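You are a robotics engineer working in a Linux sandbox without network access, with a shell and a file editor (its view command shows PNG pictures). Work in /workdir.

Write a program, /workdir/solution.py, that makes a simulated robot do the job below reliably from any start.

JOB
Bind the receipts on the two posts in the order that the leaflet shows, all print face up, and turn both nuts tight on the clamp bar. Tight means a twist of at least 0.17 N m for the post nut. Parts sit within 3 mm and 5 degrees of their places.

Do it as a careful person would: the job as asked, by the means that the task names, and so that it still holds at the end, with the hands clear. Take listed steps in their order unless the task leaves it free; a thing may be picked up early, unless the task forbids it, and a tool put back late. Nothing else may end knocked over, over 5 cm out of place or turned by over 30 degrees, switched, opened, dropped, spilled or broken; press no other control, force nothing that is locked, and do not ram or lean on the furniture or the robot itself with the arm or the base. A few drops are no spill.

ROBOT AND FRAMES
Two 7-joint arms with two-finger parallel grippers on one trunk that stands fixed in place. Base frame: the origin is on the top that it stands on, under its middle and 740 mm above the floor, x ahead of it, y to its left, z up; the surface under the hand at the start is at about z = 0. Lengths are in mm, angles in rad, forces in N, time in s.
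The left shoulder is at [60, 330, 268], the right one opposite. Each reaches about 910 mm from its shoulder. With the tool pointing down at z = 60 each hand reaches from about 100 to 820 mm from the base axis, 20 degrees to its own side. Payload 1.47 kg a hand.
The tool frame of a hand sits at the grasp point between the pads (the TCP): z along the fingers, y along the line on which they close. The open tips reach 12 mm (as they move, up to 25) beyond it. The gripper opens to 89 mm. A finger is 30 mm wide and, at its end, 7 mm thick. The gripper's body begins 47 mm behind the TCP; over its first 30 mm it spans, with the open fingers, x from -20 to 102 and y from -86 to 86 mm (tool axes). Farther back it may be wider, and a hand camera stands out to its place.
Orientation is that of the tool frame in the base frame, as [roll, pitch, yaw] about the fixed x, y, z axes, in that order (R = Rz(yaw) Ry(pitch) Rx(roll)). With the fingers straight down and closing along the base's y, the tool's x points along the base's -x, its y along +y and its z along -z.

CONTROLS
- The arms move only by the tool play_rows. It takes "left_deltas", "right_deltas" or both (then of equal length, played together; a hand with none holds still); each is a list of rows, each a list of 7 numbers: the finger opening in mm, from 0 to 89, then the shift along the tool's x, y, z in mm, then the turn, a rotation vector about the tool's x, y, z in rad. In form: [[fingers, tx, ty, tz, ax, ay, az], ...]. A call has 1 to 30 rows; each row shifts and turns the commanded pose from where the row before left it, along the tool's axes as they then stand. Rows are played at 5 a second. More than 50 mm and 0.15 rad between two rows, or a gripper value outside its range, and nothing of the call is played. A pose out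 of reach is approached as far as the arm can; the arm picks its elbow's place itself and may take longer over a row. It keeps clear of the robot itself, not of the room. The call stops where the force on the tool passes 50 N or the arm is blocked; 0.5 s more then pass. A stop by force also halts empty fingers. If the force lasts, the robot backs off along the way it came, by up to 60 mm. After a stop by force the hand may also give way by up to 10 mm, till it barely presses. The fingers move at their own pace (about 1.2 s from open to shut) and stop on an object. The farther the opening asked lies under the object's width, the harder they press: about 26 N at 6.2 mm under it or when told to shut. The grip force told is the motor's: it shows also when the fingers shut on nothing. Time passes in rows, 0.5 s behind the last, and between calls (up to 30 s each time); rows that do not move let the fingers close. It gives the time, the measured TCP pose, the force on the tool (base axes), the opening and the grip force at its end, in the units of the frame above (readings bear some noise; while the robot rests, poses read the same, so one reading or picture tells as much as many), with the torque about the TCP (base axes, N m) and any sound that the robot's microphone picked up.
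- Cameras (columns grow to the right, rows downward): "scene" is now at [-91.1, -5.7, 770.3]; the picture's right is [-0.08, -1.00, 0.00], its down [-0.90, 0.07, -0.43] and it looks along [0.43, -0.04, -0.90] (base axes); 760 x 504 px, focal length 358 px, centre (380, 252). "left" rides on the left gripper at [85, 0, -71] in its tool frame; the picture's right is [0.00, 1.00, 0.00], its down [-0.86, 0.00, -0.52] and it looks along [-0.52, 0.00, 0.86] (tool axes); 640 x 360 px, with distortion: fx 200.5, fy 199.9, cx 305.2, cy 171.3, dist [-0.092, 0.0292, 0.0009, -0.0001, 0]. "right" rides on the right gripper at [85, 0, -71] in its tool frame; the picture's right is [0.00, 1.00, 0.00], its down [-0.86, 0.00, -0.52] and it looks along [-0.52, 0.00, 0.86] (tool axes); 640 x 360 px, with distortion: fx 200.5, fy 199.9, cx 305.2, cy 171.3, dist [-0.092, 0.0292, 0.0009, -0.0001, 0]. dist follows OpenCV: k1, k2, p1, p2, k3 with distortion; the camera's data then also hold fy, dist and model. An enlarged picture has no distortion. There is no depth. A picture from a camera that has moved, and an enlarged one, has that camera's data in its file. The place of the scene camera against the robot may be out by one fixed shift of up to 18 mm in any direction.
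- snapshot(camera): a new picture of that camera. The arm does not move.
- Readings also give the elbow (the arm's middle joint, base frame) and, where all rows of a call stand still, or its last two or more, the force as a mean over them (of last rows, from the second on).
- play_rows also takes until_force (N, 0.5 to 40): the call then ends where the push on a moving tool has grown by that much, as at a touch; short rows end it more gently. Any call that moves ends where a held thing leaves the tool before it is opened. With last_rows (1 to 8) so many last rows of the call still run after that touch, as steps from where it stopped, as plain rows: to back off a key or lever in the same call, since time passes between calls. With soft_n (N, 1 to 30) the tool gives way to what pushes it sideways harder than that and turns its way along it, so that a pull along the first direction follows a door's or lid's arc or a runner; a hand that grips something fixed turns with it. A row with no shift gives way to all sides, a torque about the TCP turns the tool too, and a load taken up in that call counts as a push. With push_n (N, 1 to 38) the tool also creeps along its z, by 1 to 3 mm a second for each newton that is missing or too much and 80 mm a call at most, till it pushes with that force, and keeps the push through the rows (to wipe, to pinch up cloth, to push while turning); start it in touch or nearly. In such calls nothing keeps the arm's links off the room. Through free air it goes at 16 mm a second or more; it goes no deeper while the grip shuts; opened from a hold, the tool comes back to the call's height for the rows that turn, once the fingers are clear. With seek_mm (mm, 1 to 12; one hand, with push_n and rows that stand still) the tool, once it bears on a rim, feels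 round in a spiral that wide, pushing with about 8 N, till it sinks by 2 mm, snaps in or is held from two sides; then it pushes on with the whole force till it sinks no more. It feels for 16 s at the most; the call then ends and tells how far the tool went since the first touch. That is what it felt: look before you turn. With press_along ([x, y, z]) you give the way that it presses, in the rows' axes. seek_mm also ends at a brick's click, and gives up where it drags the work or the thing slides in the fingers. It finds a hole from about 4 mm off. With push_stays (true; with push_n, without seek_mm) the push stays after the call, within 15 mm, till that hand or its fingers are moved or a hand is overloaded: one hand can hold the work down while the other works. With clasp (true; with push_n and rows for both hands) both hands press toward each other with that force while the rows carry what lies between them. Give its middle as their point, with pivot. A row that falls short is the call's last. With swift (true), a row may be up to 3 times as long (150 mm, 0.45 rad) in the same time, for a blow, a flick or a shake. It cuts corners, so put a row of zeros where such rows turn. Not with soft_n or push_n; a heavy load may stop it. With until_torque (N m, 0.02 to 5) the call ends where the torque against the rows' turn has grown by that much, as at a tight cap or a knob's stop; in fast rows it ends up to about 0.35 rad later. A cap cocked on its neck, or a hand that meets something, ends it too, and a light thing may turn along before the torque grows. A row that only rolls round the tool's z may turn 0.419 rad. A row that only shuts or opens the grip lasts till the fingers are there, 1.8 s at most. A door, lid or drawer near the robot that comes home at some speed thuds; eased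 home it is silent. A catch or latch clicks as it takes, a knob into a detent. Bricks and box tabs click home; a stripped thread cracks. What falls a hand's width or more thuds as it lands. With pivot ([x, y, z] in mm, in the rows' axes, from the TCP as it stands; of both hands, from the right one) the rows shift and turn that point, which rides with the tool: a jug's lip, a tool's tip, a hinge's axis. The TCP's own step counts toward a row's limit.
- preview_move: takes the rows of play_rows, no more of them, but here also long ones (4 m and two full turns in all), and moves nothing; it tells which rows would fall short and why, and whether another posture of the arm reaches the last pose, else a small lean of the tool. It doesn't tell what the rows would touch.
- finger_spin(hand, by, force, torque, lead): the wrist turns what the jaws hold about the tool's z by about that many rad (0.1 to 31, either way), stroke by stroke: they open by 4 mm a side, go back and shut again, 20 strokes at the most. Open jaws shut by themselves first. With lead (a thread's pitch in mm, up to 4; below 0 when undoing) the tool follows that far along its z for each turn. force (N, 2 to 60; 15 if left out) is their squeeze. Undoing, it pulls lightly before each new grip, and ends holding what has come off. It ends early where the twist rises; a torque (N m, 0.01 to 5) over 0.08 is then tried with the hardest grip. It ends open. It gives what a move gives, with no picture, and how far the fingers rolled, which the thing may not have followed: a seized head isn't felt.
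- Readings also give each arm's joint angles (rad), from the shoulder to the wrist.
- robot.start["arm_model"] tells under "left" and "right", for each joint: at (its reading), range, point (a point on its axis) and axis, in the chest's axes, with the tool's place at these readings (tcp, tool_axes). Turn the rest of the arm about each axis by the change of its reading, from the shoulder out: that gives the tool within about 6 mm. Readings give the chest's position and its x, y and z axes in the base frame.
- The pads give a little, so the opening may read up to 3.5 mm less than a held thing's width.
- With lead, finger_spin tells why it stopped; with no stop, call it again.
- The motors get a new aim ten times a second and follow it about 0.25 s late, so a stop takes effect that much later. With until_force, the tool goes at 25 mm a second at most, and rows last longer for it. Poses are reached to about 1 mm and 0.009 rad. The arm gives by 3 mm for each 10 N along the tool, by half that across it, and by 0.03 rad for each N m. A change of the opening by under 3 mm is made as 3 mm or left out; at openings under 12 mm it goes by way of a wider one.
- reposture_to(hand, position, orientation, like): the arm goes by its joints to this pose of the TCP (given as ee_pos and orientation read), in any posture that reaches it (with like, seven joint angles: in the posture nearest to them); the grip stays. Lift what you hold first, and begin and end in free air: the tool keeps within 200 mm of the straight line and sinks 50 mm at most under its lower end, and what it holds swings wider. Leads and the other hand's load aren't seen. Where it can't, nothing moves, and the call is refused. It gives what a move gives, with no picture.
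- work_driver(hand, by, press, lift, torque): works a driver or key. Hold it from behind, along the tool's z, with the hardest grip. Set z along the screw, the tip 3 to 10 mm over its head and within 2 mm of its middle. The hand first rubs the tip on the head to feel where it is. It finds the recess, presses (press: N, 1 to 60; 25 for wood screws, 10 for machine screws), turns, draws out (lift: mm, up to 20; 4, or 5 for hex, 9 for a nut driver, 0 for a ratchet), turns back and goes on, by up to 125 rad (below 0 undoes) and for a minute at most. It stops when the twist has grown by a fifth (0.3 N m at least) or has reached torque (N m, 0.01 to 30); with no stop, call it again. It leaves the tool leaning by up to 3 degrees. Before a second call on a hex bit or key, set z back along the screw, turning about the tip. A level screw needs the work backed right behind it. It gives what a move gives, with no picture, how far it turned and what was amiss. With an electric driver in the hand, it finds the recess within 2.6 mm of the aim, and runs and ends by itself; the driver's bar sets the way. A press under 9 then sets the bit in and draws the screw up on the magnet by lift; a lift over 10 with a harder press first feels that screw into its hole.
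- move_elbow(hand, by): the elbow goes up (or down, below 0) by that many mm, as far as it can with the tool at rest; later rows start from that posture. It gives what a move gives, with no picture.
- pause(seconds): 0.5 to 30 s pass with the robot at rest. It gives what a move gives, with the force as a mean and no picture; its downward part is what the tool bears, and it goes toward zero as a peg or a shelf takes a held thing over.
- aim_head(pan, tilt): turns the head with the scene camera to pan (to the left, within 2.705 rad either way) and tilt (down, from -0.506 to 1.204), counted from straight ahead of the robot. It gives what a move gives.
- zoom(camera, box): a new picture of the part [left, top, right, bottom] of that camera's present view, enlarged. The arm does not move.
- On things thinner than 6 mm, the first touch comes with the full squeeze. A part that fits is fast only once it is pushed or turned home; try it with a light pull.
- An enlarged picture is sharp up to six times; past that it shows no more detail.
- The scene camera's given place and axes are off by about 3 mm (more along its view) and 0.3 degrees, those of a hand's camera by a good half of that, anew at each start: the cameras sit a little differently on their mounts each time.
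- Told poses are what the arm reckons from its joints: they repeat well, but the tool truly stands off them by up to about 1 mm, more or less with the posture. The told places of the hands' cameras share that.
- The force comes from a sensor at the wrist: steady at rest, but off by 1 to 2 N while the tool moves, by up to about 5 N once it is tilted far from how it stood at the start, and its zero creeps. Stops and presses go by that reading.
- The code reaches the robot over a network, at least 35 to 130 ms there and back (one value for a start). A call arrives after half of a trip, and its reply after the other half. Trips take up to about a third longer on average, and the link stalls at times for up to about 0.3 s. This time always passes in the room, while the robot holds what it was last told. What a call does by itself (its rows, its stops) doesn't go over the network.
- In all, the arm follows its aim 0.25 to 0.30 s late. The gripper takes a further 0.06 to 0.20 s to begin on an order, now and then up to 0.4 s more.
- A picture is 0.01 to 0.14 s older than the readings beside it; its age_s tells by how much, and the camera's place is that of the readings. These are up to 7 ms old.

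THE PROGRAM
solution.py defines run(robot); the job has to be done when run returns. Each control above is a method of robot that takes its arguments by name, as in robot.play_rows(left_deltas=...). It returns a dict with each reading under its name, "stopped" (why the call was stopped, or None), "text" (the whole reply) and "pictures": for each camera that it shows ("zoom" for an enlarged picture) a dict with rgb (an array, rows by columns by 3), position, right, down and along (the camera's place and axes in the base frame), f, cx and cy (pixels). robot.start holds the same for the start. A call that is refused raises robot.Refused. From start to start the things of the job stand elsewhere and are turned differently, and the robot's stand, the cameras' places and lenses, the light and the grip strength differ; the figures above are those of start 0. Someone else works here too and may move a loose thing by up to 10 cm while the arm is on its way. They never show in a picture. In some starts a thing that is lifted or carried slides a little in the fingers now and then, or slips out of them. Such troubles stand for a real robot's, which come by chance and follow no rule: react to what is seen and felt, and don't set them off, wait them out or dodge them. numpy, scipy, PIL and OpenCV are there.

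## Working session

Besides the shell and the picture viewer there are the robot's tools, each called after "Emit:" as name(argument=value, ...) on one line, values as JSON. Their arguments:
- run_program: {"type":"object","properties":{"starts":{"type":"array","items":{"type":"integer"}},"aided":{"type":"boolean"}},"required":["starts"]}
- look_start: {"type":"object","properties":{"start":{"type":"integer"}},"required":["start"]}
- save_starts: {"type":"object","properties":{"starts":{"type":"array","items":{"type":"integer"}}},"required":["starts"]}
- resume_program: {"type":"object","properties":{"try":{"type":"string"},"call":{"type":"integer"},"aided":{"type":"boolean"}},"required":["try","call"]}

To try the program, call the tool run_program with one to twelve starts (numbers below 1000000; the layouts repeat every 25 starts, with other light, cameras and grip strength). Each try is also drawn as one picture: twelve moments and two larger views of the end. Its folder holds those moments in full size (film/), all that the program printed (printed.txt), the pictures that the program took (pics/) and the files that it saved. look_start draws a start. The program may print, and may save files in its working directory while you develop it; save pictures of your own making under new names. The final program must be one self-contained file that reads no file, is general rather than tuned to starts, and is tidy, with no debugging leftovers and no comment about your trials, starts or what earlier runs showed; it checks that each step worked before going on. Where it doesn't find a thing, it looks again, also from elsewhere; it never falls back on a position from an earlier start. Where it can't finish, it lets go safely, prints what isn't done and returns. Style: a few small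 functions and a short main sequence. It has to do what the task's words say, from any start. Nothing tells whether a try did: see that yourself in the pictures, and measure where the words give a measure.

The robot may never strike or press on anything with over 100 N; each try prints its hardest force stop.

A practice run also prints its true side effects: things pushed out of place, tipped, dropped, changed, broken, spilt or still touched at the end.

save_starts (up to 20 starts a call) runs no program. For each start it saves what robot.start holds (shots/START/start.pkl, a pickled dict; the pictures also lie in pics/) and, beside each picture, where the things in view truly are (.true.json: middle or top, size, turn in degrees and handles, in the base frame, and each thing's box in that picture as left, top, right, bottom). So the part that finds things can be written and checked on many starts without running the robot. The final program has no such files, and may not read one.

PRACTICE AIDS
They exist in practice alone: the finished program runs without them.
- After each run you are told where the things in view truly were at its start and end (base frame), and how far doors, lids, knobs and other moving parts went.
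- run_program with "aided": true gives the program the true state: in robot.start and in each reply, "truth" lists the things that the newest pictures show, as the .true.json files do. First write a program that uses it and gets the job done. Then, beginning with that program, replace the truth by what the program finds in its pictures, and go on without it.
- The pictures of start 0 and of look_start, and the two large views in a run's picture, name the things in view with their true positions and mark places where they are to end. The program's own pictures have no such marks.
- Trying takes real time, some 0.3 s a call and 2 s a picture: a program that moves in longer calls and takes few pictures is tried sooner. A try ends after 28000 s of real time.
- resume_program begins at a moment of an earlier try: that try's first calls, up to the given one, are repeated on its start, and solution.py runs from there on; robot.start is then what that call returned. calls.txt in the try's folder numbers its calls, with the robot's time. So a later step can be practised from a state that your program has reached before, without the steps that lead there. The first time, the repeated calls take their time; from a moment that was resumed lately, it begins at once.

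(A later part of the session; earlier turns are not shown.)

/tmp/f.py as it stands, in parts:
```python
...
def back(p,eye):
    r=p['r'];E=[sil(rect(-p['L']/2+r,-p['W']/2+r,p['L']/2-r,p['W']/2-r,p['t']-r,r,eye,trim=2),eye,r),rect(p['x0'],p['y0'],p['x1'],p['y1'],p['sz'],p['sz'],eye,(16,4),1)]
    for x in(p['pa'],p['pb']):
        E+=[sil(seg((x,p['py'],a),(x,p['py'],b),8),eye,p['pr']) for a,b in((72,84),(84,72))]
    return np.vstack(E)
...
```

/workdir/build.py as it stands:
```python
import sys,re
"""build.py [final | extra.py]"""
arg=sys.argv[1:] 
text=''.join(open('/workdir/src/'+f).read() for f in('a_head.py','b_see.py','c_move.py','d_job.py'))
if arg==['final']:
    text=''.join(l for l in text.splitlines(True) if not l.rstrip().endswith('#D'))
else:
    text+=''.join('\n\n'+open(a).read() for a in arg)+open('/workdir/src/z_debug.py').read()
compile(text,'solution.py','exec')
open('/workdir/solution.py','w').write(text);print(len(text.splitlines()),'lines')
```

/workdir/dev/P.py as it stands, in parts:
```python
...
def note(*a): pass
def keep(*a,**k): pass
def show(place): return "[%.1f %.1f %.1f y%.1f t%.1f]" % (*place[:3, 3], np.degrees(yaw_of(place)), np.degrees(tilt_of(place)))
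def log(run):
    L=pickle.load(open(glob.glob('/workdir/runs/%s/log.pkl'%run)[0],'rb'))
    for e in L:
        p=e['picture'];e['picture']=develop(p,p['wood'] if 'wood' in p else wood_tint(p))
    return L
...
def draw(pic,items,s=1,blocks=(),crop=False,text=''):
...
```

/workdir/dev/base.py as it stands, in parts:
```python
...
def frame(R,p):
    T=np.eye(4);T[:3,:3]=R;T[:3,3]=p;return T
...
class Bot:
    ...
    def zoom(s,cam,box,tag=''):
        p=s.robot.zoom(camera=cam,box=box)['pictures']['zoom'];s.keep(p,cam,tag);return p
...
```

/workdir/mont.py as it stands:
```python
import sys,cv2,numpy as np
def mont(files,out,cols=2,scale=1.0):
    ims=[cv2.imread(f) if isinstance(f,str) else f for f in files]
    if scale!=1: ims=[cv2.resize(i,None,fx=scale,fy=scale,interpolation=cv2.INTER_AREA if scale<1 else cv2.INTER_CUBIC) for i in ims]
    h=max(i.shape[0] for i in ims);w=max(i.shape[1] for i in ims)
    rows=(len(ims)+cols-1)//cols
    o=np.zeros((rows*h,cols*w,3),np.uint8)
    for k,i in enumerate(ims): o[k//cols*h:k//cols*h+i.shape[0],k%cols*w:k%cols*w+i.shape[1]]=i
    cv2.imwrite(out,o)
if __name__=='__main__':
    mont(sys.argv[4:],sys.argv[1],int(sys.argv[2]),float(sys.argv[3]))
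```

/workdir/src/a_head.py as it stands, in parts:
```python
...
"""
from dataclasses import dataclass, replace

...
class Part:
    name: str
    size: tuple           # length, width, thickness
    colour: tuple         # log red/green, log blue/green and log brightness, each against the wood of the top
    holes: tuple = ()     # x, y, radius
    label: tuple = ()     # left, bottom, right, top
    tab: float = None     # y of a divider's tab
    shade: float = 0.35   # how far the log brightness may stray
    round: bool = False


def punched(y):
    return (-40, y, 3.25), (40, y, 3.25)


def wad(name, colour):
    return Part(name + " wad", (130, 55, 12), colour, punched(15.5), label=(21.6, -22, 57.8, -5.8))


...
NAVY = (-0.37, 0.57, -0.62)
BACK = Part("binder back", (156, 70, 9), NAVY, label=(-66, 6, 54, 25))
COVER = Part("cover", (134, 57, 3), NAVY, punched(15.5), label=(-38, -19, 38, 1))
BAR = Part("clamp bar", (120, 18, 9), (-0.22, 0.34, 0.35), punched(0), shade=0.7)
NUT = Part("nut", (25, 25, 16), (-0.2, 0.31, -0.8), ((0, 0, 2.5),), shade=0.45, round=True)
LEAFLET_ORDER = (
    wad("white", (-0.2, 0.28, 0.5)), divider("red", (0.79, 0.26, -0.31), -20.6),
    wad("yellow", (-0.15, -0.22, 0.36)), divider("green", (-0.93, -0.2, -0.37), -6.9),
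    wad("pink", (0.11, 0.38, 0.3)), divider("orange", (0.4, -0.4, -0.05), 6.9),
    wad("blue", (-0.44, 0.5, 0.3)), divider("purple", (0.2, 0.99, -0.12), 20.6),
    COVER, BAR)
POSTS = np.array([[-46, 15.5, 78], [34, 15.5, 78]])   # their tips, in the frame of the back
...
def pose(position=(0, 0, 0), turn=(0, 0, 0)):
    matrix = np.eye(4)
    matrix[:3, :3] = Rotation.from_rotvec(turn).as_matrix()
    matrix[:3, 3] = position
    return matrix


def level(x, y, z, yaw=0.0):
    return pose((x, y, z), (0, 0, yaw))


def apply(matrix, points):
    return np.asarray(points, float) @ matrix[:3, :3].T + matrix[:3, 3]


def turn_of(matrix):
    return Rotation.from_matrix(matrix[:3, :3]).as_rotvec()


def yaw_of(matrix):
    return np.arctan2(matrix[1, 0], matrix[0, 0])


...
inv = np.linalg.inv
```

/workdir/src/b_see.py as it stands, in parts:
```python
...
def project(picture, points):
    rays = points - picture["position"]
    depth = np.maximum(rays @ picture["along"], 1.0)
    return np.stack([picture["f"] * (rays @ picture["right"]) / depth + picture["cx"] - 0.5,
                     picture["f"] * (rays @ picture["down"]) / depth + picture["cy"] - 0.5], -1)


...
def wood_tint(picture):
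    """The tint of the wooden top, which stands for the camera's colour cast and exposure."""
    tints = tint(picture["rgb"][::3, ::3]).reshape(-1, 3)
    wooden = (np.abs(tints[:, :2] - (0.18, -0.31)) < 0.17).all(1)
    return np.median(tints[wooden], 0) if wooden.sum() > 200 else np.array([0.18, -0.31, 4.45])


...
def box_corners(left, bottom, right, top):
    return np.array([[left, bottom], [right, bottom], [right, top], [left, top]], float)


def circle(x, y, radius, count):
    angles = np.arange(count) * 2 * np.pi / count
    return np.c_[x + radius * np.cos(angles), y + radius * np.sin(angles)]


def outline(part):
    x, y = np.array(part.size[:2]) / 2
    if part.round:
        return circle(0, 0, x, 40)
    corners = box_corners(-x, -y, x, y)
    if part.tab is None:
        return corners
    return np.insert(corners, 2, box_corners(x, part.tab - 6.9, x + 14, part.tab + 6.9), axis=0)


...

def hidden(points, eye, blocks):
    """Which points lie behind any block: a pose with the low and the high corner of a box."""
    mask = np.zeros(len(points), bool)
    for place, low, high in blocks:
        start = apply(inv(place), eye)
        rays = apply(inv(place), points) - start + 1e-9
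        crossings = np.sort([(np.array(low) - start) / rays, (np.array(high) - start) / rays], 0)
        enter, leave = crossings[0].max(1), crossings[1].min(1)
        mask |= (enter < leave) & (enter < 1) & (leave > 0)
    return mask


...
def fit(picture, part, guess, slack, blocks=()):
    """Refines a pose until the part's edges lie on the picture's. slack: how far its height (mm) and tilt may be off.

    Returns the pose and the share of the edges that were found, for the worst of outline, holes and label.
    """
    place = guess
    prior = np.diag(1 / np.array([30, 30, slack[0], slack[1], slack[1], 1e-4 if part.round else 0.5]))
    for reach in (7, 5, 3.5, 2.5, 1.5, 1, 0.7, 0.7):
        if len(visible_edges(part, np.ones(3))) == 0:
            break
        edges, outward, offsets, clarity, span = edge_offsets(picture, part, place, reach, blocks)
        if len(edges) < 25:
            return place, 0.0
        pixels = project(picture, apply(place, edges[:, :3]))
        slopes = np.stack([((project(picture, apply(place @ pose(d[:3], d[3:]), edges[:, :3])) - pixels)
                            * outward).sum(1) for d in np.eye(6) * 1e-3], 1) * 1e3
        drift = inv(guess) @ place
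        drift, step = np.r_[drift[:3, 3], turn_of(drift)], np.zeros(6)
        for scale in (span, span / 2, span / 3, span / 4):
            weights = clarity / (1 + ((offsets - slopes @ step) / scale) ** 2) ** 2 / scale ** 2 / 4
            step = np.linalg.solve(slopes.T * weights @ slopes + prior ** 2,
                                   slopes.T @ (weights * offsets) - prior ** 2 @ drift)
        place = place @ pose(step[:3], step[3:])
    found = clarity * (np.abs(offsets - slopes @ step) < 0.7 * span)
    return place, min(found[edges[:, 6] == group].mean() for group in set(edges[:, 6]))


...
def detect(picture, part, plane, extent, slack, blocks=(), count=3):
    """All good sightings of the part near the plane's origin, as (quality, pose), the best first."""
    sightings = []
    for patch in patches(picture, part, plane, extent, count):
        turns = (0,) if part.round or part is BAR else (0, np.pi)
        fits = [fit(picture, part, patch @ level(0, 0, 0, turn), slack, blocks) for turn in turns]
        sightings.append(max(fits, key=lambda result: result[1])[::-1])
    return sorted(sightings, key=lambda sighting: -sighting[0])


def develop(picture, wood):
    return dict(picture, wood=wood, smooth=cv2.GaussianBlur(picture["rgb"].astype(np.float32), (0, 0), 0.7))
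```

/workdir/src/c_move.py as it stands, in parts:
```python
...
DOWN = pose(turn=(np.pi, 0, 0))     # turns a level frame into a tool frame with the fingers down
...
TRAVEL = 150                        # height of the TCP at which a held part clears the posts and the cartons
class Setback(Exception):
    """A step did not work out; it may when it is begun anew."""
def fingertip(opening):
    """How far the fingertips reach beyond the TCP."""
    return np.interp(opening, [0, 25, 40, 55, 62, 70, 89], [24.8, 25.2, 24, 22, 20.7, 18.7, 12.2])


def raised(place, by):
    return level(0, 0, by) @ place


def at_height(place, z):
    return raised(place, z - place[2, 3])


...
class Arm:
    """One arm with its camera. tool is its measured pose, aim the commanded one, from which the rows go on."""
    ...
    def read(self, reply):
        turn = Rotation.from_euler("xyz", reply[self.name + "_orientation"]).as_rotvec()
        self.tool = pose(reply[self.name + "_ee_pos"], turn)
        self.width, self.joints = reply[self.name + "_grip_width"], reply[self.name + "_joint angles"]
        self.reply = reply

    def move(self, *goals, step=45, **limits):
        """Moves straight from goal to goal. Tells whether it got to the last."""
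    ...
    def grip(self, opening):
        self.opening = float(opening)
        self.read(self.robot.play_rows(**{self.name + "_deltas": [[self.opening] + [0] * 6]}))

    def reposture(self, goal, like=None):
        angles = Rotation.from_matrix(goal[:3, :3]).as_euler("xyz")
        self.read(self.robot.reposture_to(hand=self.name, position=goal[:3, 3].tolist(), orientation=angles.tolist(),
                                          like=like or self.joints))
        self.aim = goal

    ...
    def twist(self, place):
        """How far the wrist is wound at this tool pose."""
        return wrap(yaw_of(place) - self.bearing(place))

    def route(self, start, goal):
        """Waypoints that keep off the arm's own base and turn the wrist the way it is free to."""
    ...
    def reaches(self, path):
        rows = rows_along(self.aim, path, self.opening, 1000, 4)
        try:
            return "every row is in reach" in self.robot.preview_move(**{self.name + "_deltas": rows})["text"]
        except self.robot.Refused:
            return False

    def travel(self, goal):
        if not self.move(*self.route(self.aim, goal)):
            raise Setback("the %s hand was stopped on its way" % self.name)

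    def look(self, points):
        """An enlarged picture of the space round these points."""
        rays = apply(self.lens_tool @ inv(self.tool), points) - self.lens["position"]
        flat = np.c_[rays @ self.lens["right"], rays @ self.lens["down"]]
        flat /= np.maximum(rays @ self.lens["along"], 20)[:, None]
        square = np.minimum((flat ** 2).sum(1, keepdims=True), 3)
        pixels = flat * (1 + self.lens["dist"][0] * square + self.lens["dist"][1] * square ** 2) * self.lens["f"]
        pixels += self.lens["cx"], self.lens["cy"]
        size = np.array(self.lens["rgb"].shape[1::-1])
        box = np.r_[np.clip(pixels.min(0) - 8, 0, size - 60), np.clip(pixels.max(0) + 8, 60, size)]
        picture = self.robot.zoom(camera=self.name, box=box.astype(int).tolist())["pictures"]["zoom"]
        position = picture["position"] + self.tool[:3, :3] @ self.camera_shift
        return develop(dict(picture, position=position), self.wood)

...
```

View /workdir/view/a.png

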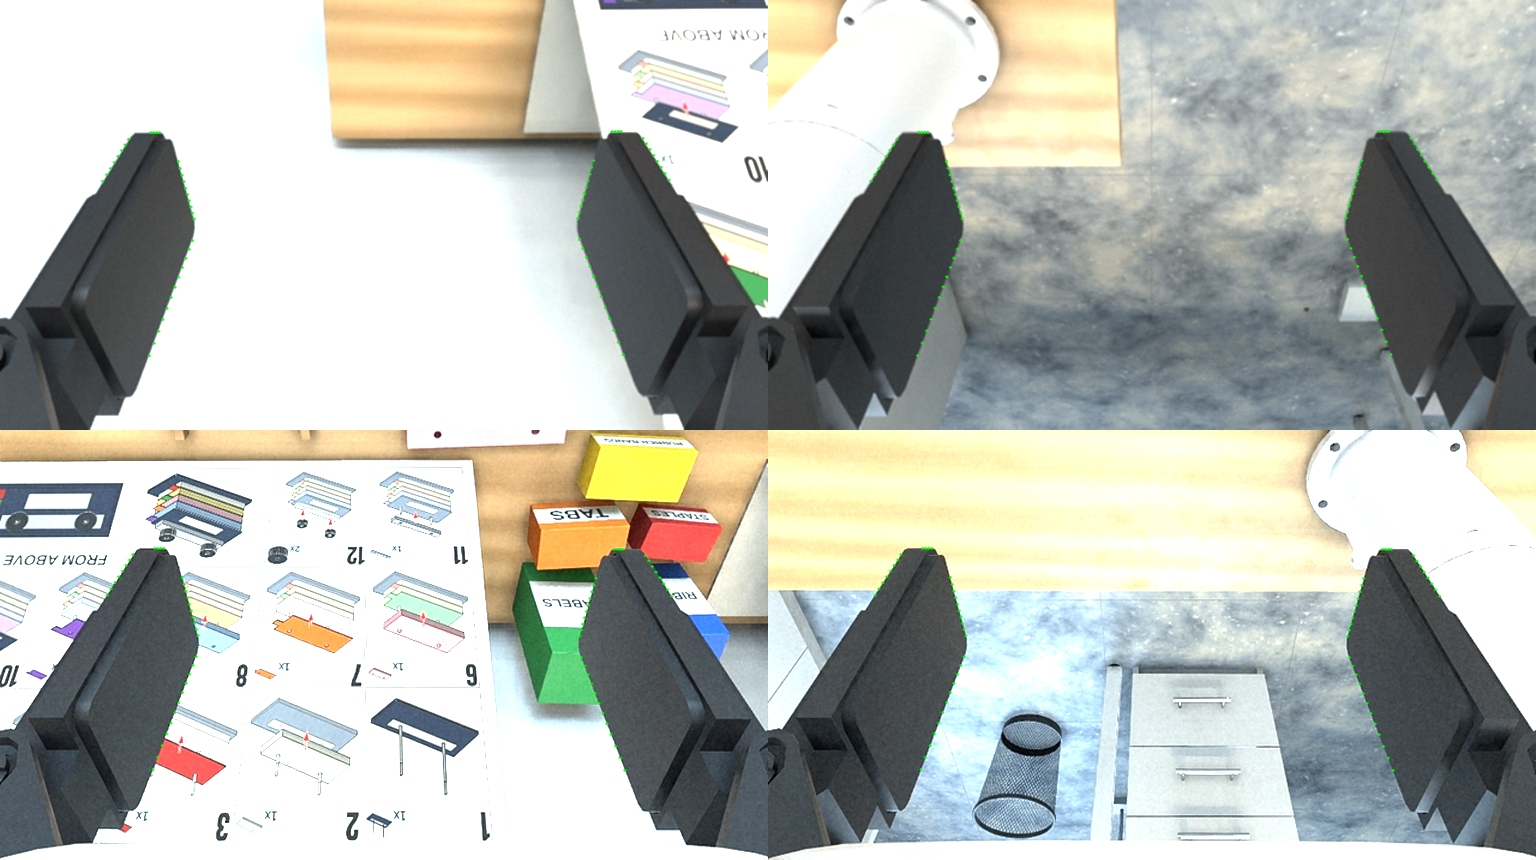

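```bash
cd /workdir && python - <<'E'
s=open('src/a_head.py').read()
s=s.replace('from dataclasses import dataclass, replace','from dataclasses import dataclass')
s=s.replace('''    round: bool = False
''','''    rounding: float = 0   # radius of its edges
''')
s=s.replace('''BACK = Part("binder back", (156, 70, 9), NAVY, label=(-66, 6, 54, 25))
COVER = Part("cover", (134, 57, 3), NAVY, punched(15.5), label=(-38, -19, 38, 1))''','''BACK = Part("binder back", (156, 70, 9), NAVY, label=(-66.1, 5.8, 54.1, 25.2), rounding=2.3)
COVER = Part("cover", (134, 57, 3), NAVY, punched(15.5), label=(-38, -21, 38, -1))''')
s=s.replace(', shade=0.45, round=True)',', shade=0.45, rounding=1)\nFINGERS = Part("fingers", (30, 104, 0), NUT.colour, shade=1)')
open('src/a_head.py','w').write(s)
s=open('src/b_see.py').read()
a=s.index('def outline(part):');b=s.index('def hidden(')
s=s[:a]+'''def outline(part, margin=0):
    x, y = np.array(part.size[:2]) / 2 + margin
    if part is NUT:
        return circle(0, 0, x, 32)
    corners = box_corners(-x, -y, x, y)
    if part.tab is None:
        return corners
    return np.insert(corners, 2, box_corners(x, part.tab - 6.9, x + 14, part.tab + 6.9), axis=0)


def space_round(part, place, margin):
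    """Points that span the part and a margin round it."""
    rim = outline(part, margin)
    return apply(place, np.c_[rim, np.zeros(len(rim))])


def line(start, end, spacing):
    """Rows of point and tangent along a straight edge."""
    start, way = np.array(start, float), np.subtract(end, start)
    length = np.linalg.norm(way)
    count = max(1, int(length / spacing)) if length > 0.5 else 0
    return np.array([[*(start + way * (i + 0.5) / count), *way / length] for i in range(count)]).reshape(-1, 6)


def contour(corners, eye, top=0, foot=0):
    """The edges of a counterclockwise polygon at the height top, but at foot where the eye sees its wall."""
    edges = []
    for start, end in zip(corners, np.roll(corners, -1, 0)):
        z = foot if (eye[:2] - start) @ (end[1] - start[1], start[0] - end[0]) > 0 else top
        edges.append(line((*start, z), (*end, z), 3.5))
    return np.vstack(edges)


def grazed(edges, eye, radius):
    """Moves edges from the core of a rounded shape out to where the eye's rays graze it."""
    outward = np.cross(edges[:, 3:], eye - edges[:, :3])
    return np.c_[edges[:, :3] + radius * outward / np.linalg.norm(outward, axis=1, keepdims=True), edges[:, 3:]]


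def finger_edges():
    """The outline of the wide open fingers as their camera sees it, in the tool frame."""
    spans = np.array([[(15, 52.1, -4), (15, 52.1, 9)], [(13.3, 50, 12.2), (13.3, 47.4, 12.2)],
                      [(8, 44.4, 10.2), (-12, 44.4, 10.2)], [(-14.3, 44.4, 8), (-14.3, 44.4, -20)]])
    return np.vstack([line(*ends, 0.8) for ends in (*spans, *spans[:, ::-1] * (1, -1, 1))])


def visible_edges(part, eye):
    """The part's edges as the eye sees them: rows of point, tangent and group (0 outline, 1 holes or posts, 2 label)."""
    if part is FINGERS:
        return np.pad(finger_edges(), ((0, 0), (0, 1)))
    thickness, radius = part.size[2], part.rounding
    wall = 0 if part is BAR else thickness      # the bar's walls mirror what lies round it
    groups = [(0, grazed(contour(outline(part, -radius), eye, -radius, radius - wall), eye, radius))]
    groups += [(1, contour(circle(*hole, 16)[::-1], eye, 0, -thickness * (thickness < 4))) for hole in part.holes]
    if part.label:
        groups.append((2, contour(box_corners(*part.label), eye)))
    if part is BACK:
        threads = [(tip - (0, 0, 15), tip - (0, 0, 2.5)) for tip in POSTS]
        groups += [(1, grazed(line(*ends[::way], 1), eye, 2.5)) for ends in threads for way in (1, -1)]
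    return np.vstack([np.c_[edges, np.full(len(edges), group)] for group, edges in groups])


'''+s[b:]
s=s.replace('''        if len(visible_edges(part, np.ones(3))) == 0:
            break
''','')
s=s.replace('1e-4 if part.round else 0.5','0.5').replace('part.round else','part is NUT else').replace('if part.round or part is BAR','if part in (NUT, BAR)')
open('src/b_see.py','w').write(s)
E
cat > src/d_job.py <<'E'


# ---------------------------------------------------------------- finding

GOOD = 0.5      # share of a part's edges that has to be found


class Job:
    """The robot, and what is known of the binder: the pose of its back and the parts on its posts."""

    def __init__(self, robot):
        self.robot, self.arms = robot, [Arm(robot, "right"), Arm(robot, "left")]
        self.binder, self.stack = None, []

    def park(self, but=None):
        for arm in self.arms:
            if arm is not but:
                arm.park()

    def height(self):
        return sum(part.size[2] for part in self.stack)

    def seat(self, part):
        """The place of the next part, in the frame of the back."""
        return level(-6, 15.5 * (part is BAR), self.height() + part.size[2])

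    def blocks(self, binder):
        """The stack, as boxes that hide things from a camera."""
        boxes, z = [], 0
        for part in self.stack:
            rim = outline(part, 1) + (-6, 15.5 * (part is BAR))
            boxes.append((binder, (*rim.min(0), z - 0.5), (*rim.max(0), z + part.size[2] + 0.3)))
            z += part.size[2]
        return boxes


def calibrate(arm):
    """Finds how the camera sits on the hand, by where it sees the fingers."""
    picture = arm.look(space_round(FINGERS, arm.tool, 12))
    place, quality = fit(picture, FINGERS, arm.tool, (10, 0.002))
    note("calibrate", arm.name, quality, (inv(arm.tool) @ place)[:3, 3], keep("fingers", picture, part="fingers", place=place))  #D
    if quality > GOOD:
        arm.camera_shift = arm.camera_shift - (inv(arm.tool) @ place)[:3, 3]


def survey(job):
    """Pictures of the top, one by one as they are needed: from the head first, then from the hands."""
    job.park()
    job.robot.aim_head(pan=-0.15, tilt=1.15)
    picture = job.robot.zoom(camera="scene", box=[110, 90, 650, 448])["pictures"]["zoom"]
    yield develop(picture, wood_tint(picture)), level(270, -50, 0), (330, 550), []
    for arm, x, y in ((0, 330, -450), (0, 280, -130), (1, 280, 130), (1, 330, 400)):
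        arm = job.arms[arm]
        job.park(but=arm)
        station = level(x, y, 280) @ DOWN
        arm.travel(station)
        plane = level(x - 60, y, 0)
        picture = arm.look(apply(plane, [(u, v, 0) for u in (-260, 220) for v in (-280, 280)]))
        yield picture, plane, (300, 300), arm.blocks()


def lying_height(part):
    return part.size[2] + 12 * (part.tab is not None or part is COVER)


def sightings(job, part):
    for picture, plane, extent, blocks in survey(job):
        found = detect(picture, part, raised(plane, lying_height(part)), extent, (10, 0.1 if part is COVER else 0.01), blocks)
        note("survey", part.name, ["%.2f %s" % (q, show(p)) for q, p in found], keep("survey", picture, part=part.name, plane=plane, extent=extent, blocks=blocks))  #D
        yield from (place for quality, place in found if quality > 0.4)


def examine(arm, part, place):
    """The part's pose from close by, or None if it is not there."""
    picture = arm.look(space_round(part, place, 35))
    found = detect(picture, part, place, (40, 40), (10, 0.15), arm.blocks(), count=2)
    note("examine", part.name, ["%.2f %s" % (q, show(p)) for q, p in found], keep("examine", picture, part=part.name, place=place, blocks=arm.blocks()))  #D
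    return found[0][1] if found and found[0][0] > GOOD else None


# ---------------------------------------------------------------- picking up

def holding(part, turn, offset=0, lean=0):
    """A tool pose in the frame of the part, with the fingers along its long sides."""
    depth = {BAR: 7, NUT: 12, COVER: 3}.get(part, 6 if part.tab else 10) - 15 * np.sin(lean)
    tips = level(0, 0, -depth, turn) @ level(offset, 0, 0) @ DOWN @ pose(turn=(0, lean, 0))
    return tips @ pose((0, 0, -fingertip(part.size[1])))


def drawn_back(tool, by):
    return tool @ pose((0, 0, -by))


def hover(tool):
    return drawn_back(tool, (TRAVEL - tool[2, 3]) / -tool[2, 2])


def choices(job, part, place):
    """Hands and holds, the plainest first."""
    arms = sorted(job.arms, key=lambda arm: np.linalg.norm(place[:2, 3] - arm.base))
    turns = np.arange(0, 6.2, np.pi / 4 if part is NUT else np.pi)
    offsets = (0,) if part is NUT else (0, -25, 25) if part.tab else (0, -20, 20, -45)
    for lean in (0, 0.25, 0.45, 0.65):
        for offset in offsets:
            for arm in arms:
                for turn in sorted(turns, key=lambda turn: abs(arm.twist(place @ level(0, 0, 0, turn)))):
                    yield arm, (turn, offset, lean)


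def choose(job, part, place, onward, failed):
    for arm, grasp in choices(job, part, place):
        hold = holding(part, *grasp)
        above = hover(place @ hold)
        if (arm, grasp) not in failed and abs(arm.twist(above)) < 2.95:
            job.park(but=arm)
            if any(arm.reaches([*arm.route(arm.aim, above), place @ hold, above, *arm.route(above, path[0]), *path[1:]])
                   for path in onward(arm, hold)):
                return arm, grasp
    raise Setback("no hand reaches the " + part.name)


def take(arm, part, tool):
    """Goes down round the part, grips and lifts it. Tells whether it is in the hand."""
    width = part.size[1]
    arm.opening = width + 10
    arm.move(hover(tool), drawn_back(tool, 85))
    arm.move(raised(tool, 0), until_force=4)
    short = np.linalg.norm(arm.tool[:3, 3] - tool[:3, 3])
    if short < 2.5:
        arm.grip(width - 7)
    note("take", part.name, tool, "short", short, "width", arm.width)  #D
    if abs(arm.width - width) > 2.5:
        arm.grip(width + 10)
    arm.move(drawn_back(arm.aim, 25), step=12)
    arm.move(hover(tool), step=30)
    return abs(arm.width - width) < 2.5


def pick(job, part, onward):
    for place in sightings(job, part):
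        failed = []
        for _ in range(8):
            arm, grasp = choose(job, part, place, onward, failed)
            hold = holding(part, *grasp)
            note("choose", arm.name, np.array(grasp))  #D
            arm.opening = 89
            arm.travel(hover(place @ hold))
            expected, place = place, examine(arm, part, place)
            if place is None:
                break
            change = inv(expected) @ place
            if part is NUT:
                place = level(*place[:3, 3], yaw_of(expected))
            elif np.linalg.norm(turn_of(change)) > 0.2:
                continue
            if take(arm, part, place @ hold):
                return arm, hold
            failed.append((arm, grasp))
    raise Setback("the %s could not be picked up" % part.name)


def in_hand(arm, part, hold):
    """The tool's pose in the frame of the held part, as the camera sees it."""
    guess = arm.tool @ inv(hold)
    picture = arm.look(space_round(part, guess, 8))
    place, quality = fit(picture, part, guess, (6, 0.15 if part is not NUT else 0.02), arm.blocks())
    note("in hand", quality, inv(guess) @ place, keep("held", picture, part=part.name, place=place, blocks=arm.blocks(), tool=arm.tool))  #D
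    if quality < 0.35:
        raise Setback("the %s is not in the hand as it should be" % part.name)
    return inv(place) @ arm.tool


# ---------------------------------------------------------------- binding

def viewpoint(tool, side):
    """From where the hand sees the binder beside what it holds."""
    ahead = level(*tool[:2, 3], TRAVEL, yaw_of(tool))
    return ahead @ level(-30, 105 * side, 0) @ inv(ahead) @ at_height(tool, TRAVEL)


def over_posts(job, part, seat, hold):
    return at_height(job.binder @ seat, job.binder[2, 3] + POSTS[0, 2] + part.size[2] + 5) @ hold


def ways_to(job, part, seat):
    def paths(arm, hold):
        goal = job.binder @ seat @ hold
        if abs(arm.twist(goal)) < 2.95:
            for side in (1, -1):
                yield [viewpoint(goal, side), at_height(goal, TRAVEL), goal]
    return paths


def measure_binder(job, arm, blocks=()):
    points = np.vstack([space_round(BACK, job.binder, 20), apply(job.binder, POSTS + (0, 0, 8))])
    picture = arm.look(points)
    blocks = [*blocks, *arm.blocks()]
    top = ([BACK] + [part for part in job.stack if part is not BAR])[-1]
    seat = level(-6, 0, job.height() - 9 * (BAR in job.stack)) if job.stack else np.eye(4)
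    found = detect(picture, top, job.binder @ seat, (30, 30), (5, 0.005), blocks, count=1)
    guess = found[0][1] @ inv(seat) if found and found[0][0] > 0.3 else job.binder
    guess = level(*guess[:2, 3], 9, yaw_of(guess))
    place, quality = fit(picture, BACK, guess, (2, 0.003), blocks + job.blocks(guess))
    note("binder", quality, place, "top", ["%.2f %s" % (q, show(inv(place @ seat) @ p)) for q, p in found], keep("binder", picture, part=BACK.name, place=place, blocks=blocks + job.blocks(guess), tool=arm.tool))  #D
    if quality < 0.3:
        raise Setback("the binder is not where it was")
    job.binder = place


def as_block(part, place):
    rim = outline(part, 1)
    return place, (*rim.min(0), -part.size[2]), (*rim.max(0), 0)


def line_up(job, arm, part, seat, hold, attempt):
    """Measures the held part and the posts, and brings its holes just over them."""
    paths = [path for path in ways_to(job, part, seat)(arm, hold) if arm.reaches(arm.route(arm.aim, path[0]) + path[1:])]
    if not paths:
        raise Setback("the posts are out of reach")
    arm.travel(paths[attempt % len(paths)][0])
    arm.reposture(arm.aim)
    hold = in_hand(arm, part, hold)
    measure_binder(job, arm, [as_block(part, arm.tool @ inv(hold))])
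    above = over_posts(job, part, seat, hold)
    arm.move(at_height(above, TRAVEL), above)
    note("above, off by", (inv(job.binder) @ arm.tool @ inv(hold))[:3, 3] - (inv(job.binder) @ above @ inv(hold))[:3, 3])  #D
    return hold


def bind(job, part):
    seat = job.seat(part)
    arm, hold = pick(job, part, ways_to(job, part, seat))
    for attempt in range(4):
        hold = line_up(job, arm, part, seat, hold, attempt)
        above, goal = arm.aim, job.binder @ seat @ hold
        arm.move(raised(goal, {BAR: -1, COVER: 1.5}.get(part, 6 if part.tab else 0)), step=4, until_force=4)
        sunk = above[2, 3] - arm.tool[2, 3] - 5
        note("sunk", sunk, "left", arm.tool[2, 3] - goal[2, 3])  #D
        if sunk > 8:
            break
        arm.move(at_height(above, TRAVEL))
    else:
        raise Setback("the %s does not go onto the posts" % part.name)
    arm.grip(part.size[1] + 8)
    arm.move(hover(arm.aim), step=25)
    job.stack.append(part)
    arm.grip(89)
    measure_binder(job, arm)


def set_aside(job, part, spot):
    def paths(arm, hold):
        yield [hover(spot @ hold), spot @ hold]
    arm, hold = pick(job, part, paths)
    arm.travel(hover(spot @ hold))
    arm.move(raised(spot @ hold, 20))
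    arm.move(spot @ hold, until_force=4)
    arm.grip(part.size[1] + 10)
    arm.move(hover(arm.aim))


def run(robot):
    job = Job(robot)
    for arm in job.arms:
        calibrate(arm)
    job.binder = at_height(next(sightings(job, BACK)), 9)
    set_aside(job, COVER, level(200, 50, 3, -1.57))
    for part in LEAFLET_ORDER:
        bind(job, part)
    job.park()
E
python build.py
```

```text
749 lines
```

Emit:
run_program(starts=[0])

```text
start 0: the program crashed; ended at 61 s after 38 calls; force stops 1, the hardest at 92 N; side effects: receipt binder leaflet is still touched; picture: runs/012_start0/film.png
truly, at the start (base frame, mm): binder back middle [305.0, -68.0, 44.0], turned 91.0 degrees; receipt wad middle [306.0, 291.0, 6.0], turned -82.0 degrees; tab divider middle [309.0, -259.0, 13.0], turned -88.0 degrees; receipt wad middle [133.0, 201.0, 6.0], turned -93.0 degrees; tab divider middle [479.0, -254.0, 13.0], turned -88.0 degrees; receipt wad middle [443.0, 196.0, 6.0], turned -85.0 degrees; tab divider middle [224.0, -261.0, 13.0], turned -88.0 degrees; receipt wad middle [140.0, -77.0, 6.0], turned -158.0 degrees; tab divider middle [394.0, -256.0, 13.0], turned -88.0 degrees; binder cover middle [449.0, -15.0, 11.0], turned -107.0 degrees; clamp bar middle [377.0, 24.0, 5.0], turned -91.0 degrees; post nut middle [40.0, -223.0, 8.0], turned 110.0 degrees; post nut middle [308.0, 115.0, 8.0], turned 137.0 degrees; divider rest middle [352.0, -250.0, 6.0], turned -88.0 degrees; leaflet middle [632.0, -50.0, 133.0], turned -92.0 degrees; cover rest middle [475.0, -40.0, 6.0], turned -90.0 degrees
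truly, at the end (base frame, mm): binder back middle [305.0, -68.0, 44.0], turned 91.0 degrees; receipt wad middle [306.0, 291.0, 6.0], turned -82.0 degrees; tab divider middle [309.0, -259.0, 13.0], turned -88.0 degrees; receipt wad middle [133.0, 201.0, 6.0], turned -93.0 degrees; tab divider middle [479.0, -254.0, 13.0], turned -88.0 degrees; receipt wad middle [443.0, 196.0, 6.0], turned -85.0 degrees; tab divider middle [224.0, -261.0, 13.0], turned -88.0 degrees; receipt wad middle [140.0, -77.0, 6.0], turned -158.0 degrees; tab divider middle [394.0, -256.0, 13.0], turned -88.0 degrees; binder cover middle [200.0, 52.0, 2.0], turned -90.0 degrees; clamp bar middle [377.0, 24.0, 5.0], turned -91.0 degrees; post nut middle [40.0, -223.0, 8.0], turned 110.0 degrees; post nut middle [308.0, 115.0, 8.0], turned 137.0 degrees; label carton middle [682.0, 245.0, 55.0], turned -92.0 degrees; index tab carton middle [598.0, 250.0, 20.0], turned -86.0 degrees; leaflet middle [647.0, -75.0, 139.0], turned -94.0 degrees
    0 calibrate right 0.99224466 [ 1.69 -3.29 -1.02] 0
    0 calibrate left 0.9734523 [ 3.29 -1.11 -2.48] 1
   17 survey binder back ['0.99 [317.8 -75.6 -2.7 y90.8 t0.2]', '0.40 [458.9 -10.5 2.8 y69.1 t0.4]', '0.19 [316.5 -41.6 -1.2 y90.9 t0.2]'] 2
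   19 survey cover ['0.84 [458.1 -23.2 5.6 y-108.1 t4.8]', '0.35 [464.3 7.4 12.7 y66.1 t3.8]', '0.31 [297.2 -65.9 14.5 y84.5 t3.4]'] 3
   19 choose right [3.14 0.   0.  ]
   23 examine cover ['0.74 [448.5 -15.7 11.7 y-106.7 t7.0]', '0.10 [456.8 12.1 14.8 y73.5 t6.7]'] 4
   31 take cover [448.3 -18.0 30.1 y73.3 t7.0] short 0.73 width 56.80
   40 stop stopped in row 2 (right hand): the force on the tool changed by as much as was asked; the commanded pose now lies on the row's line, as far along as the tool got [199.8  50.3  21.8] [0.0, 0.0, 0.3] [0.0, -0.06, 0.0]
   50 survey white wad ['0.46 [601.4 536.2 9.4 y-0.8 t0.2]', '0.46 [320.1 282.1 -0.2 y-82.0 t0.2]', '0.43 [601.5 130.4 11.0 y-171.9 t0.1]'] 5
   50 choose left [0. 0. 0.]
   54 examine white wad ['0.13 [630.2 616.5 7.3 y-175.1 t1.6]', '0.06 [567.8 493.4 4.3 y-89.5 t13.6]'] 6
   54 choose left [0. 0. 0.]
   57 examine white wad ['0.36 [304.6 299.7 7.4 y97.4 t6.7]', '0.18 [308.3 272.1 12.7 y97.9 t3.6]'] 7
   57 choose left [3.14 0.   0.  ]
   61 stop stopped in row 13 (left hand): the force on the tool passed its limit at 92 N (the readings are from after the stop); the commanded pose is now the measured one [600.9 128.4 155.2] [-1.6, 0.5, 2.6] [-0.04, -0.35, 0.03]
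end: robot time 61, calls 38, cpu 2
Traceback (most recent call last):
  File "solution.py", line 746, in run
    plain_run(Spy(robot))
    ~~~~~~~~~^^^^^^^^^^^^
  File "solution.py", line 701, in run
    bind(job, part)
    ~~~~^^^^^^^^^^^
  File "solution.py", line 664, in bind
    arm, hold = pick(job, part, ways_to(job, part, seat))
                ~~~~^^^^^^^^^^^^^^^^^^^^^^^^^^^^^^^^^^^^^
  File "solution.py", line 579, in pick
    arm.travel(hover(place @ hold))
    ~~~~~~~~~~^^^^^^^^^^^^^^^^^^^^^
  File "solution.py", line 409, in travel
    raise Setback("the %s hand was stopped on its way" % self.name)
<run_path>.Setback: the left hand was stopped on its way
```

```bash
cd /workdir && python - <<'E'
s=open('src/a_head.py').read()
s=s.replace(', punched(15.5), label=(21.6, -22, 57.8, -5.8))',', punched(15.5))')
open('src/a_head.py','w').write(s)

s=open('src/b_see.py').read()
a=s.index('def develop(')
s=s[:a]+'''def develop(picture, wood):
    return dict(picture, wood=wood, smooth=cv2.GaussianBlur(picture["rgb"].astype(np.float32), (0, 0), 0.7))


def box_round(lens, points):
    """The box, in a camera's whole picture, that takes in these points."""
    flat = (project(lens, points) - (lens["cx"], lens["cy"])) / lens["f"]
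    square, (k1, k2, *_) = np.minimum((flat ** 2).sum(1, keepdims=True), 3), lens.get("dist", (0, 0))
    pixels = flat * (1 + k1 * square + k2 * square ** 2) * lens["f"] + (lens["cx"], lens["cy"])
    size = np.array(lens["rgb"].shape[1::-1])
    return np.r_[np.clip(pixels.min(0) - 8, 0, size - 60), np.clip(pixels.max(0) + 8, 60, size)].astype(int).tolist()
'''
open('src/b_see.py','w').write(s)

s=open('src/c_move.py').read()
a=s.index('        rays = apply(self.lens_tool');b=s.index('        position = picture["position"] + self.tool')
s=s[:a]+'''        box = box_round(self.lens, apply(self.lens_tool @ inv(self.tool), points))
        picture = self.robot.zoom(camera=self.name, box=box)["pictures"]["zoom"]
'''+s[b:]
s+='''

class Head:
    """The scene camera, aimed at the middle of the top."""

    def __init__(self, robot):
        self.robot = robot
        robot.aim_head(pan=-0.15, tilt=1.15)
        self.lens = robot.snapshot(camera="scene")["pictures"]["scene"]
        self.wood = wood_tint(self.lens)

    def look(self, points):
        return develop(self.robot.zoom(camera="scene", box=box_round(self.lens, points))["pictures"]["zoom"], self.wood)

    def blocks(self):
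        return []
'''
open('src/c_move.py','w').write(s)

s=open('src/d_job.py').read()
s=s.replace('''        self.binder, self.stack = None, []''','''        self.head, self.binder, self.stack = Head(robot), None, []''')
a=s.index('def survey(');b=s.index('# ---------------------------------------------------------------- picking up')
s=s[:a]+'''def survey(job):
    """Cameras that overlook the top, each with the middle and the extent of its share: the head, then the hands."""
    job.park()
    yield job.head, level(240, -40, 0), (290, 450)
    for arm, x, y in ((0, 330, -450), (0, 280, -130), (1, 280, 130), (1, 330, 400)):
        arm = job.arms[arm]
        job.park(but=arm)
        arm.travel(level(x, y, 300) @ DOWN)
        yield arm, level(x - 30, y, 0), (240, 240)


def lying_height(part):
    return part.size[2] + 12 * (part.tab is not None or part is COVER)


def examine(camera, part, place):
    """The part's pose from an enlarged picture, or None if it is not there."""
    picture = camera.look(space_round(part, place, 30))
    found = detect(picture, part, place, (35, 35), (10, 0.15 if part is not NUT else 0.02), camera.blocks(), count=2)
    note("examine", part.name, ["%.2f %s" % (q, show(p)) for q, p in found], keep("examine", picture, part=part.name, place=place, blocks=camera.blocks()))  #D
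    return found[0][1] if found and found[0][0] > GOOD else None


def sightings(job, part):
    """Poses at which the part is seen. The survey goes on only as far as they are asked for."""
    for camera, middle, extent in survey(job):
        picture = camera.look(apply(middle, np.c_[box_corners(-1, -1, 1, 1) * extent, np.zeros(4)]))
        found = detect(picture, part, raised(middle, lying_height(part)), extent, (10, 0.01), camera.blocks())
        note("survey", part.name, ["%.2f %s" % (q, show(p)) for q, p in found], keep("survey", picture, part=part.name, plane=middle, extent=extent, blocks=camera.blocks()))  #D
        for quality, place in found:
            place = examine(camera, part, place) if quality > 0.3 else None
            if place is not None:
                yield place
                break


'''+s[b:]
s=s.replace('''    for place in sightings(job, part):
        failed = []''','''    for place in sightings(job, part):
        failed, place = [], level(*place[:2, 3], lying_height(part), yaw_of(place))''')
open('src/d_job.py','w').write(s)
E
python build.py
```

```text
768 lines
```

Emit:
run_program(starts=[0])

```text
start 0: the program crashed; ended at 116 s after 80 calls; force stops 0; side effects: rb divider0 is still touched; picture: runs/013_start0/film.png
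truly, at the start (base frame, mm): binder back middle [305.0, -68.0, 44.0], turned 91.0 degrees; receipt wad middle [306.0, 291.0, 6.0], turned -82.0 degrees; tab divider middle [309.0, -259.0, 13.0], turned -88.0 degrees; receipt wad middle [133.0, 201.0, 6.0], turned -93.0 degrees; tab divider middle [479.0, -254.0, 13.0], turned -88.0 degrees; receipt wad middle [443.0, 196.0, 6.0], turned -85.0 degrees; tab divider middle [224.0, -261.0, 13.0], turned -88.0 degrees; receipt wad middle [140.0, -77.0, 6.0], turned -158.0 degrees; tab divider middle [394.0, -256.0, 13.0], turned -88.0 degrees; binder cover middle [449.0, -15.0, 11.0], turned -107.0 degrees; clamp bar middle [377.0, 24.0, 5.0], turned -91.0 degrees; post nut middle [40.0, -223.0, 8.0], turned 110.0 degrees; post nut middle [308.0, 115.0, 8.0], turned 137.0 degrees; divider rest middle [352.0, -250.0, 6.0], turned -88.0 degrees; leaflet middle [632.0, -50.0, 133.0], turned -92.0 degrees; cover rest middle [475.0, -40.0, 6.0], turned -90.0 degrees
truly, at the end (base frame, mm): binder back middle [305.0, -68.0, 44.0], turned 91.0 degrees; receipt wad middle [305.0, -74.0, 15.0], turned 91.0 degrees; tab divider middle [201.0, -109.0, 133.0], turned -89.0 degrees; receipt wad middle [133.0, 201.0, 6.0], turned -93.0 degrees; tab divider middle [479.0, -254.0, 13.0], turned -88.0 degrees; receipt wad middle [443.0, 196.0, 6.0], turned -85.0 degrees; tab divider middle [224.0, -261.0, 13.0], turned -88.0 degrees; receipt wad middle [140.0, -77.0, 6.0], turned -158.0 degrees; tab divider middle [394.0, -256.0, 13.0], turned -88.0 degrees; binder cover middle [200.0, 51.0, 2.0], turned -90.0 degrees; clamp bar middle [377.0, 24.0, 5.0], turned -91.0 degrees; post nut middle [40.0, -223.0, 8.0], turned 110.0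 degrees; post nut middle [308.0, 115.0, 8.0], turned 137.0 degrees; divider rest middle [352.0, -250.0, 6.0], turned -88.0 degrees; ribbon cassette middle [230.0, 480.0, 16.0], turned -90.0 degrees; cover rest middle [475.0, -40.0, 6.0], turned -90.0 degrees
8 9.0 y-107.1 t7.1]'] 9
   28 choose right [3.14 0.   0.  ]
   33 examine cover ['0.71 [448.2 -16.0 11.6 y-106.7 t7.2]', '0.10 [456.6 12.1 15.0 y73.4 t6.5]'] 10
   41 take cover [448.2 -18.3 30.1 y73.3 t7.2] short 0.98 width 56.80
   58 survey white wad ['0.87 [320.6 282.5 -1.4 y-81.9 t0.3]', '0.65 [574.2 85.5 11.8 y-91.7 t0.1]', '0.42 [571.0 17.3 9.4 y84.4 t0.0]'] 11
   58 examine white wad ['0.97 [322.2 283.9 -4.5 y-81.9 t0.5]', '0.42 [323.5 255.0 0.4 y98.0 t1.7]'] 12
   58 choose left [0. 0. 0.]
   62 examine white wad ['0.62 [305.6 291.6 11.8 y-81.9 t2.2]', '0.14 [302.1 319.1 12.4 y-82.0 t5.5]'] 13
   70 take white wad [305.9 291.9 23.8 y-81.9 t2.2] short 0.21 width 55.20
   80 in hand 1.0 [0.1 -0.5 0.4 y-0.1 t2.3] 14
   80 binder 0.9687535 [304.4 -69.6 9.9 y90.7 t0.1] top ['0.96 [0.0 -0.0 -0.1 y-0.0 t0.1]'] 15
   82 above, off by [ 0.33 -0.24 -0.71]
   87 sunk 77.21 left 0.79
   91 binder 0.3093451 [304.6 -78.0 9.1 y-89.2 t0.0] top ['0.47 [4.0 0.6 1.4 y-0.1 t0.1]'] 16
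   98 survey red divider ['1.00 [322.5 -260.4 0.7 y-88.5 t0.2]', '0.51 [312.0 -227.5 20.7 y92.2 t0.2]', '0.32 [313.3 -284.9 21.0 y90.9 t0.2]'] 17
   98 examine red divider ['0.81 [323.8 -261.1 -1.3 y-88.6 t0.5]', '0.14 [323.3 -288.4 1.1 y-88.5 t0.8]'] 18
   98 choose right [3.14 0.   0.  ]
  102 examine red divider ['0.94 [309.5 -252.8 13.5 y-88.5 t0.8]', '0.15 [310.2 -279.5 14.2 y-88.4 t0.4]'] 19
  109 take red divider [309.6 -252.9 29.5 y91.5 t0.8] short 0.27 width 54.80
  116 in hand 0.9458802 [0.0 0.4 -0.5 y-0.1 t0.9] 20
  116 binder 0.1875 [305.6 -80.5 8.5 y-89.2 t0.0] top ['0.60 [0.2 0.4 -0.2 y-0.1 t0.1]'] 21
end: robot time 116, calls 80, cpu 5
Traceback (most recent call last):
  File "solution.py", line 765, in run
    plain_run(Spy(robot))
    ~~~~~~~~~^^^^^^^^^^^^
  File "solution.py", line 720, in run
    bind(job, part)
    ~~~~^^^^^^^^^^^
  File "solution.py", line 685, in bind
    hold = line_up(job, arm, part, seat, hold, attempt)
  File "solution.py", line 674, in line_up
    measure_binder(job, arm, [as_block(part, arm.tool @ inv(hold))])
    ~~~~~~~~~~~~~~^^^^^^^^^^^^^^^^^^^^^^^^^^^^^^^^^^^^^^^^^^^^^^^^^^
  File "solution.py", line 657, in measure_binder
    raise Setback("the binder is not where it was")
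<run_path>.Setback: the binder is not where it was
```

```bash
cd /workdir && cut -c1-220 runs/013_start0/printed.txt
```

```text
    1 calibrate right 0.9915423 [ 1.68 -3.3  -1.13] 0
    1 calibrate left 0.9746835 [ 3.28 -1.13 -2.59] 1
   17 survey binder back ['0.99 [317.7 -75.7 -2.8 y90.7 t0.1]', '0.50 [454.3 -10.3 9.2 y69.8 t0.2]', '0.21 [317.2 -43.2 -2.6 y90.6 t0.2]'] 2
   17 examine binder back ['0.32 [317.8 -75.8 -3.0 y91.3 t1.0]', '0.11 [323.3 -46.1 -14.0 y88.5 t4.2]'] 3
   17 examine binder back ['0.18 [456.7 -33.5 9.4 y69.4 t1.0]', '0.06 [466.9 2.4 8.5 y-108.4 t8.5]'] 4
   20 survey binder back [] 5
   23 survey binder back ['0.90 [303.8 -68.5 10.1 y90.7 t0.2]', '0.10 [304.1 -105.4 9.1 y90.7 t0.1]', '0.10 [303.3 -35.4 9.0 y90.6 t0.2]'] 6
   23 examine binder back ['0.90 [303.6 -68.3 9.5 y90.7 t0.3]', '0.03 [304.1 -110.5 8.8 y90.8 t0.6]'] 7
   28 survey cover ['0.82 [455.2 -22.6 10.5 y-110.8 t0.2]', '0.41 [297.7 -65.7 14.1 y82.8 t0.0]', '0.37 [461.8 4.8 13.3 y68.6 t0.1]'] 8
   28 examine cover ['0.82 [461.7 -23.6 0.3 y-106.8 t7.2]', '0.16 [466.5 4.8 9.0 y-107.1 t7.1]'] 9
   28 choose right [3.14 0.   0.  ]
   33 examine cover ['0.71 [448.2 -16.0 11.6 y-106.7 t7.2]', '0.10 [456.6 12.1 15.0 y73.4 t6.5]'] 10
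   41 take cover [448.2 -18.3 30.1 y73.3 t7.2] short 0.98 width 56.80
   58 survey white wad ['0.87 [320.6 282.5 -1.4 y-81.9 t0.3]', '0.65 [574.2 85.5 11.8 y-91.7 t0.1]', '0.42 [571.0 17.3 9.4 y84.4 t0.0]'] 11
   58 examine white wad ['0.97 [322.2 283.9 -4.5 y-81.9 t0.5]', '0.42 [323.5 255.0 0.4 y98.0 t1.7]'] 12
   58 choose left [0. 0. 0.]
   62 examine white wad ['0.62 [305.6 291.6 11.8 y-81.9 t2.2]', '0.14 [302.1 319.1 12.4 y-82.0 t5.5]'] 13
   70 take white wad [305.9 291.9 23.8 y-81.9 t2.2] short 0.21 width 55.20
   80 in hand 1.0 [0.1 -0.5 0.4 y-0.1 t2.3] 14
   80 binder 0.9687535 [304.4 -69.6 9.9 y90.7 t0.1] top ['0.96 [0.0 -0.0 -0.1 y-0.0 t0.1]'] 15
   82 above, off by [ 0.33 -0.24 -0.71]
   87 sunk 77.21 left 0.79
   91 binder 0.3093451 [304.6 -78.0 9.1 y-89.2 t0.0] top ['0.47 [4.0 0.6 1.4 y-0.1 t0.1]'] 16
   98 survey red divider ['1.00 [322.5 -260.4 0.7 y-88.5 t0.2]', '0.51 [312.0 -227.5 20.7 y92.2 t0.2]', '0.32 [313.3 -284.9 21.0 y90.9 t0.2]'] 17
   98 examine red divider ['0.81 [323.8 -261.1 -1.3 y-88.6 t0.5]', '0.14 [323.3 -288.4 1.1 y-88.5 t0.8]'] 18
   98 choose right [3.14 0.   0.  ]
  102 examine red divider ['0.94 [309.5 -252.8 13.5 y-88.5 t0.8]', '0.15 [310.2 -279.5 14.2 y-88.4 t0.4]'] 19
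  109 take red divider [309.6 -252.9 29.5 y91.5 t0.8] short 0.27 width 54.80
  116 in hand 0.9458802 [0.0 0.4 -0.5 y-0.1 t0.9] 20
  116 binder 0.1875 [305.6 -80.5 8.5 y-89.2 t0.0] top ['0.60 [0.2 0.4 -0.2 y-0.1 t0.1]'] 21
end: robot time 116, calls 80, cpu 5
Traceback (most recent call last):
  File "solution.py", line 765, in run
    plain_run(Spy(robot))
    ~~~~~~~~~^^^^^^^^^^^^
  File "solution.py", line 720, in run
    bind(job, part)
    ~~~~^^^^^^^^^^^
  File "solution.py", line 685, in bind
    hold = line_up(job, arm, part, seat, hold, attempt)
  File "solution.py", line 674, in line_up
    measure_binder(job, arm, [as_block(part, arm.tool @ inv(hold))])
    ~~~~~~~~~~~~~~^^^^^^^^^^^^^^^^^^^^^^^^^^^^^^^^^^^^^^^^^^^^^^^^^^
  File "solution.py", line 657, in measure_binder
    raise Setback("the binder is not where it was")
<run_path>.Setback: the binder is not where it was
```

```bash
cd /workdir && cat > dev/v.py <<'E'
"""v.py RUN cols scale idx... : redo and draw logged fits"""
from P import *
BY={p.name:p for p in(*LEAFLET_ORDER,BACK,NUT,FINGERS)}
try: BY.update({p.name:p for p in EXTRA})
except NameError: pass
def redo(e):
    part=BY[e['part']];pic=e['picture'];B=e.get('blocks',())
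    if e['tag']=='examine': S=detect(pic,part,e['place'],(35,35),(10,.15 if part is not NUT else .02),B,count=2)[:1]
    elif e['tag']=='survey': S=detect(pic,part,raised(e['plane'],lying_height(part)),e['extent'],(10,.01),B)
    else: S=[(1,e['place'])]
    return part,S
if __name__=='__main__':
    L=log(sys.argv[1]);ims=[];s=float(sys.argv[3])
    for i in map(int,sys.argv[4:]):
        e=L[i];part,S=redo(e);print(i,e['tag'],part.name,['%.2f %s'%(q,show(T)) for q,T in S],'f',e['picture']['f'])
        ims.append(draw(e['picture'],[(part,T,q) for q,T in S],s,e.get('blocks',()),text='%d %s'%(i,e['tag'])))
    mont(ims,'view/a.png',int(sys.argv[2]))
E
python dev/v.py 013_start0 2 1.2 3 13 14 15 16 20 21 9
```

```text
3 examine binder back ['0.32 [317.8 -75.8 -3.0 y91.3 t1.0]'] f 2408.0
13 examine white wad ['0.62 [305.6 291.6 11.8 y-81.9 t2.2]'] f 383.0
14 held white wad ['1.00 [199.3 -105.4 138.5 y90.3 t2.0]'] f 318.5
15 binder binder back ['1.00 [304.4 -69.6 9.9 y90.7 t0.1]'] f 334.6
16 binder binder back ['1.00 [304.6 -78.0 9.1 y-89.2 t0.0]'] f 333.6
20 held red divider ['1.00 [200.9 -103.4 133.3 y-89.3 t0.9]'] f 311.4
21 binder binder back ['1.00 [305.6 -80.5 8.5 y-89.2 t0.0]'] f 334.6
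9 examine cover ['0.82 [461.7 -23.6 0.3 y-106.8 t7.2]'] f 2695.5
```

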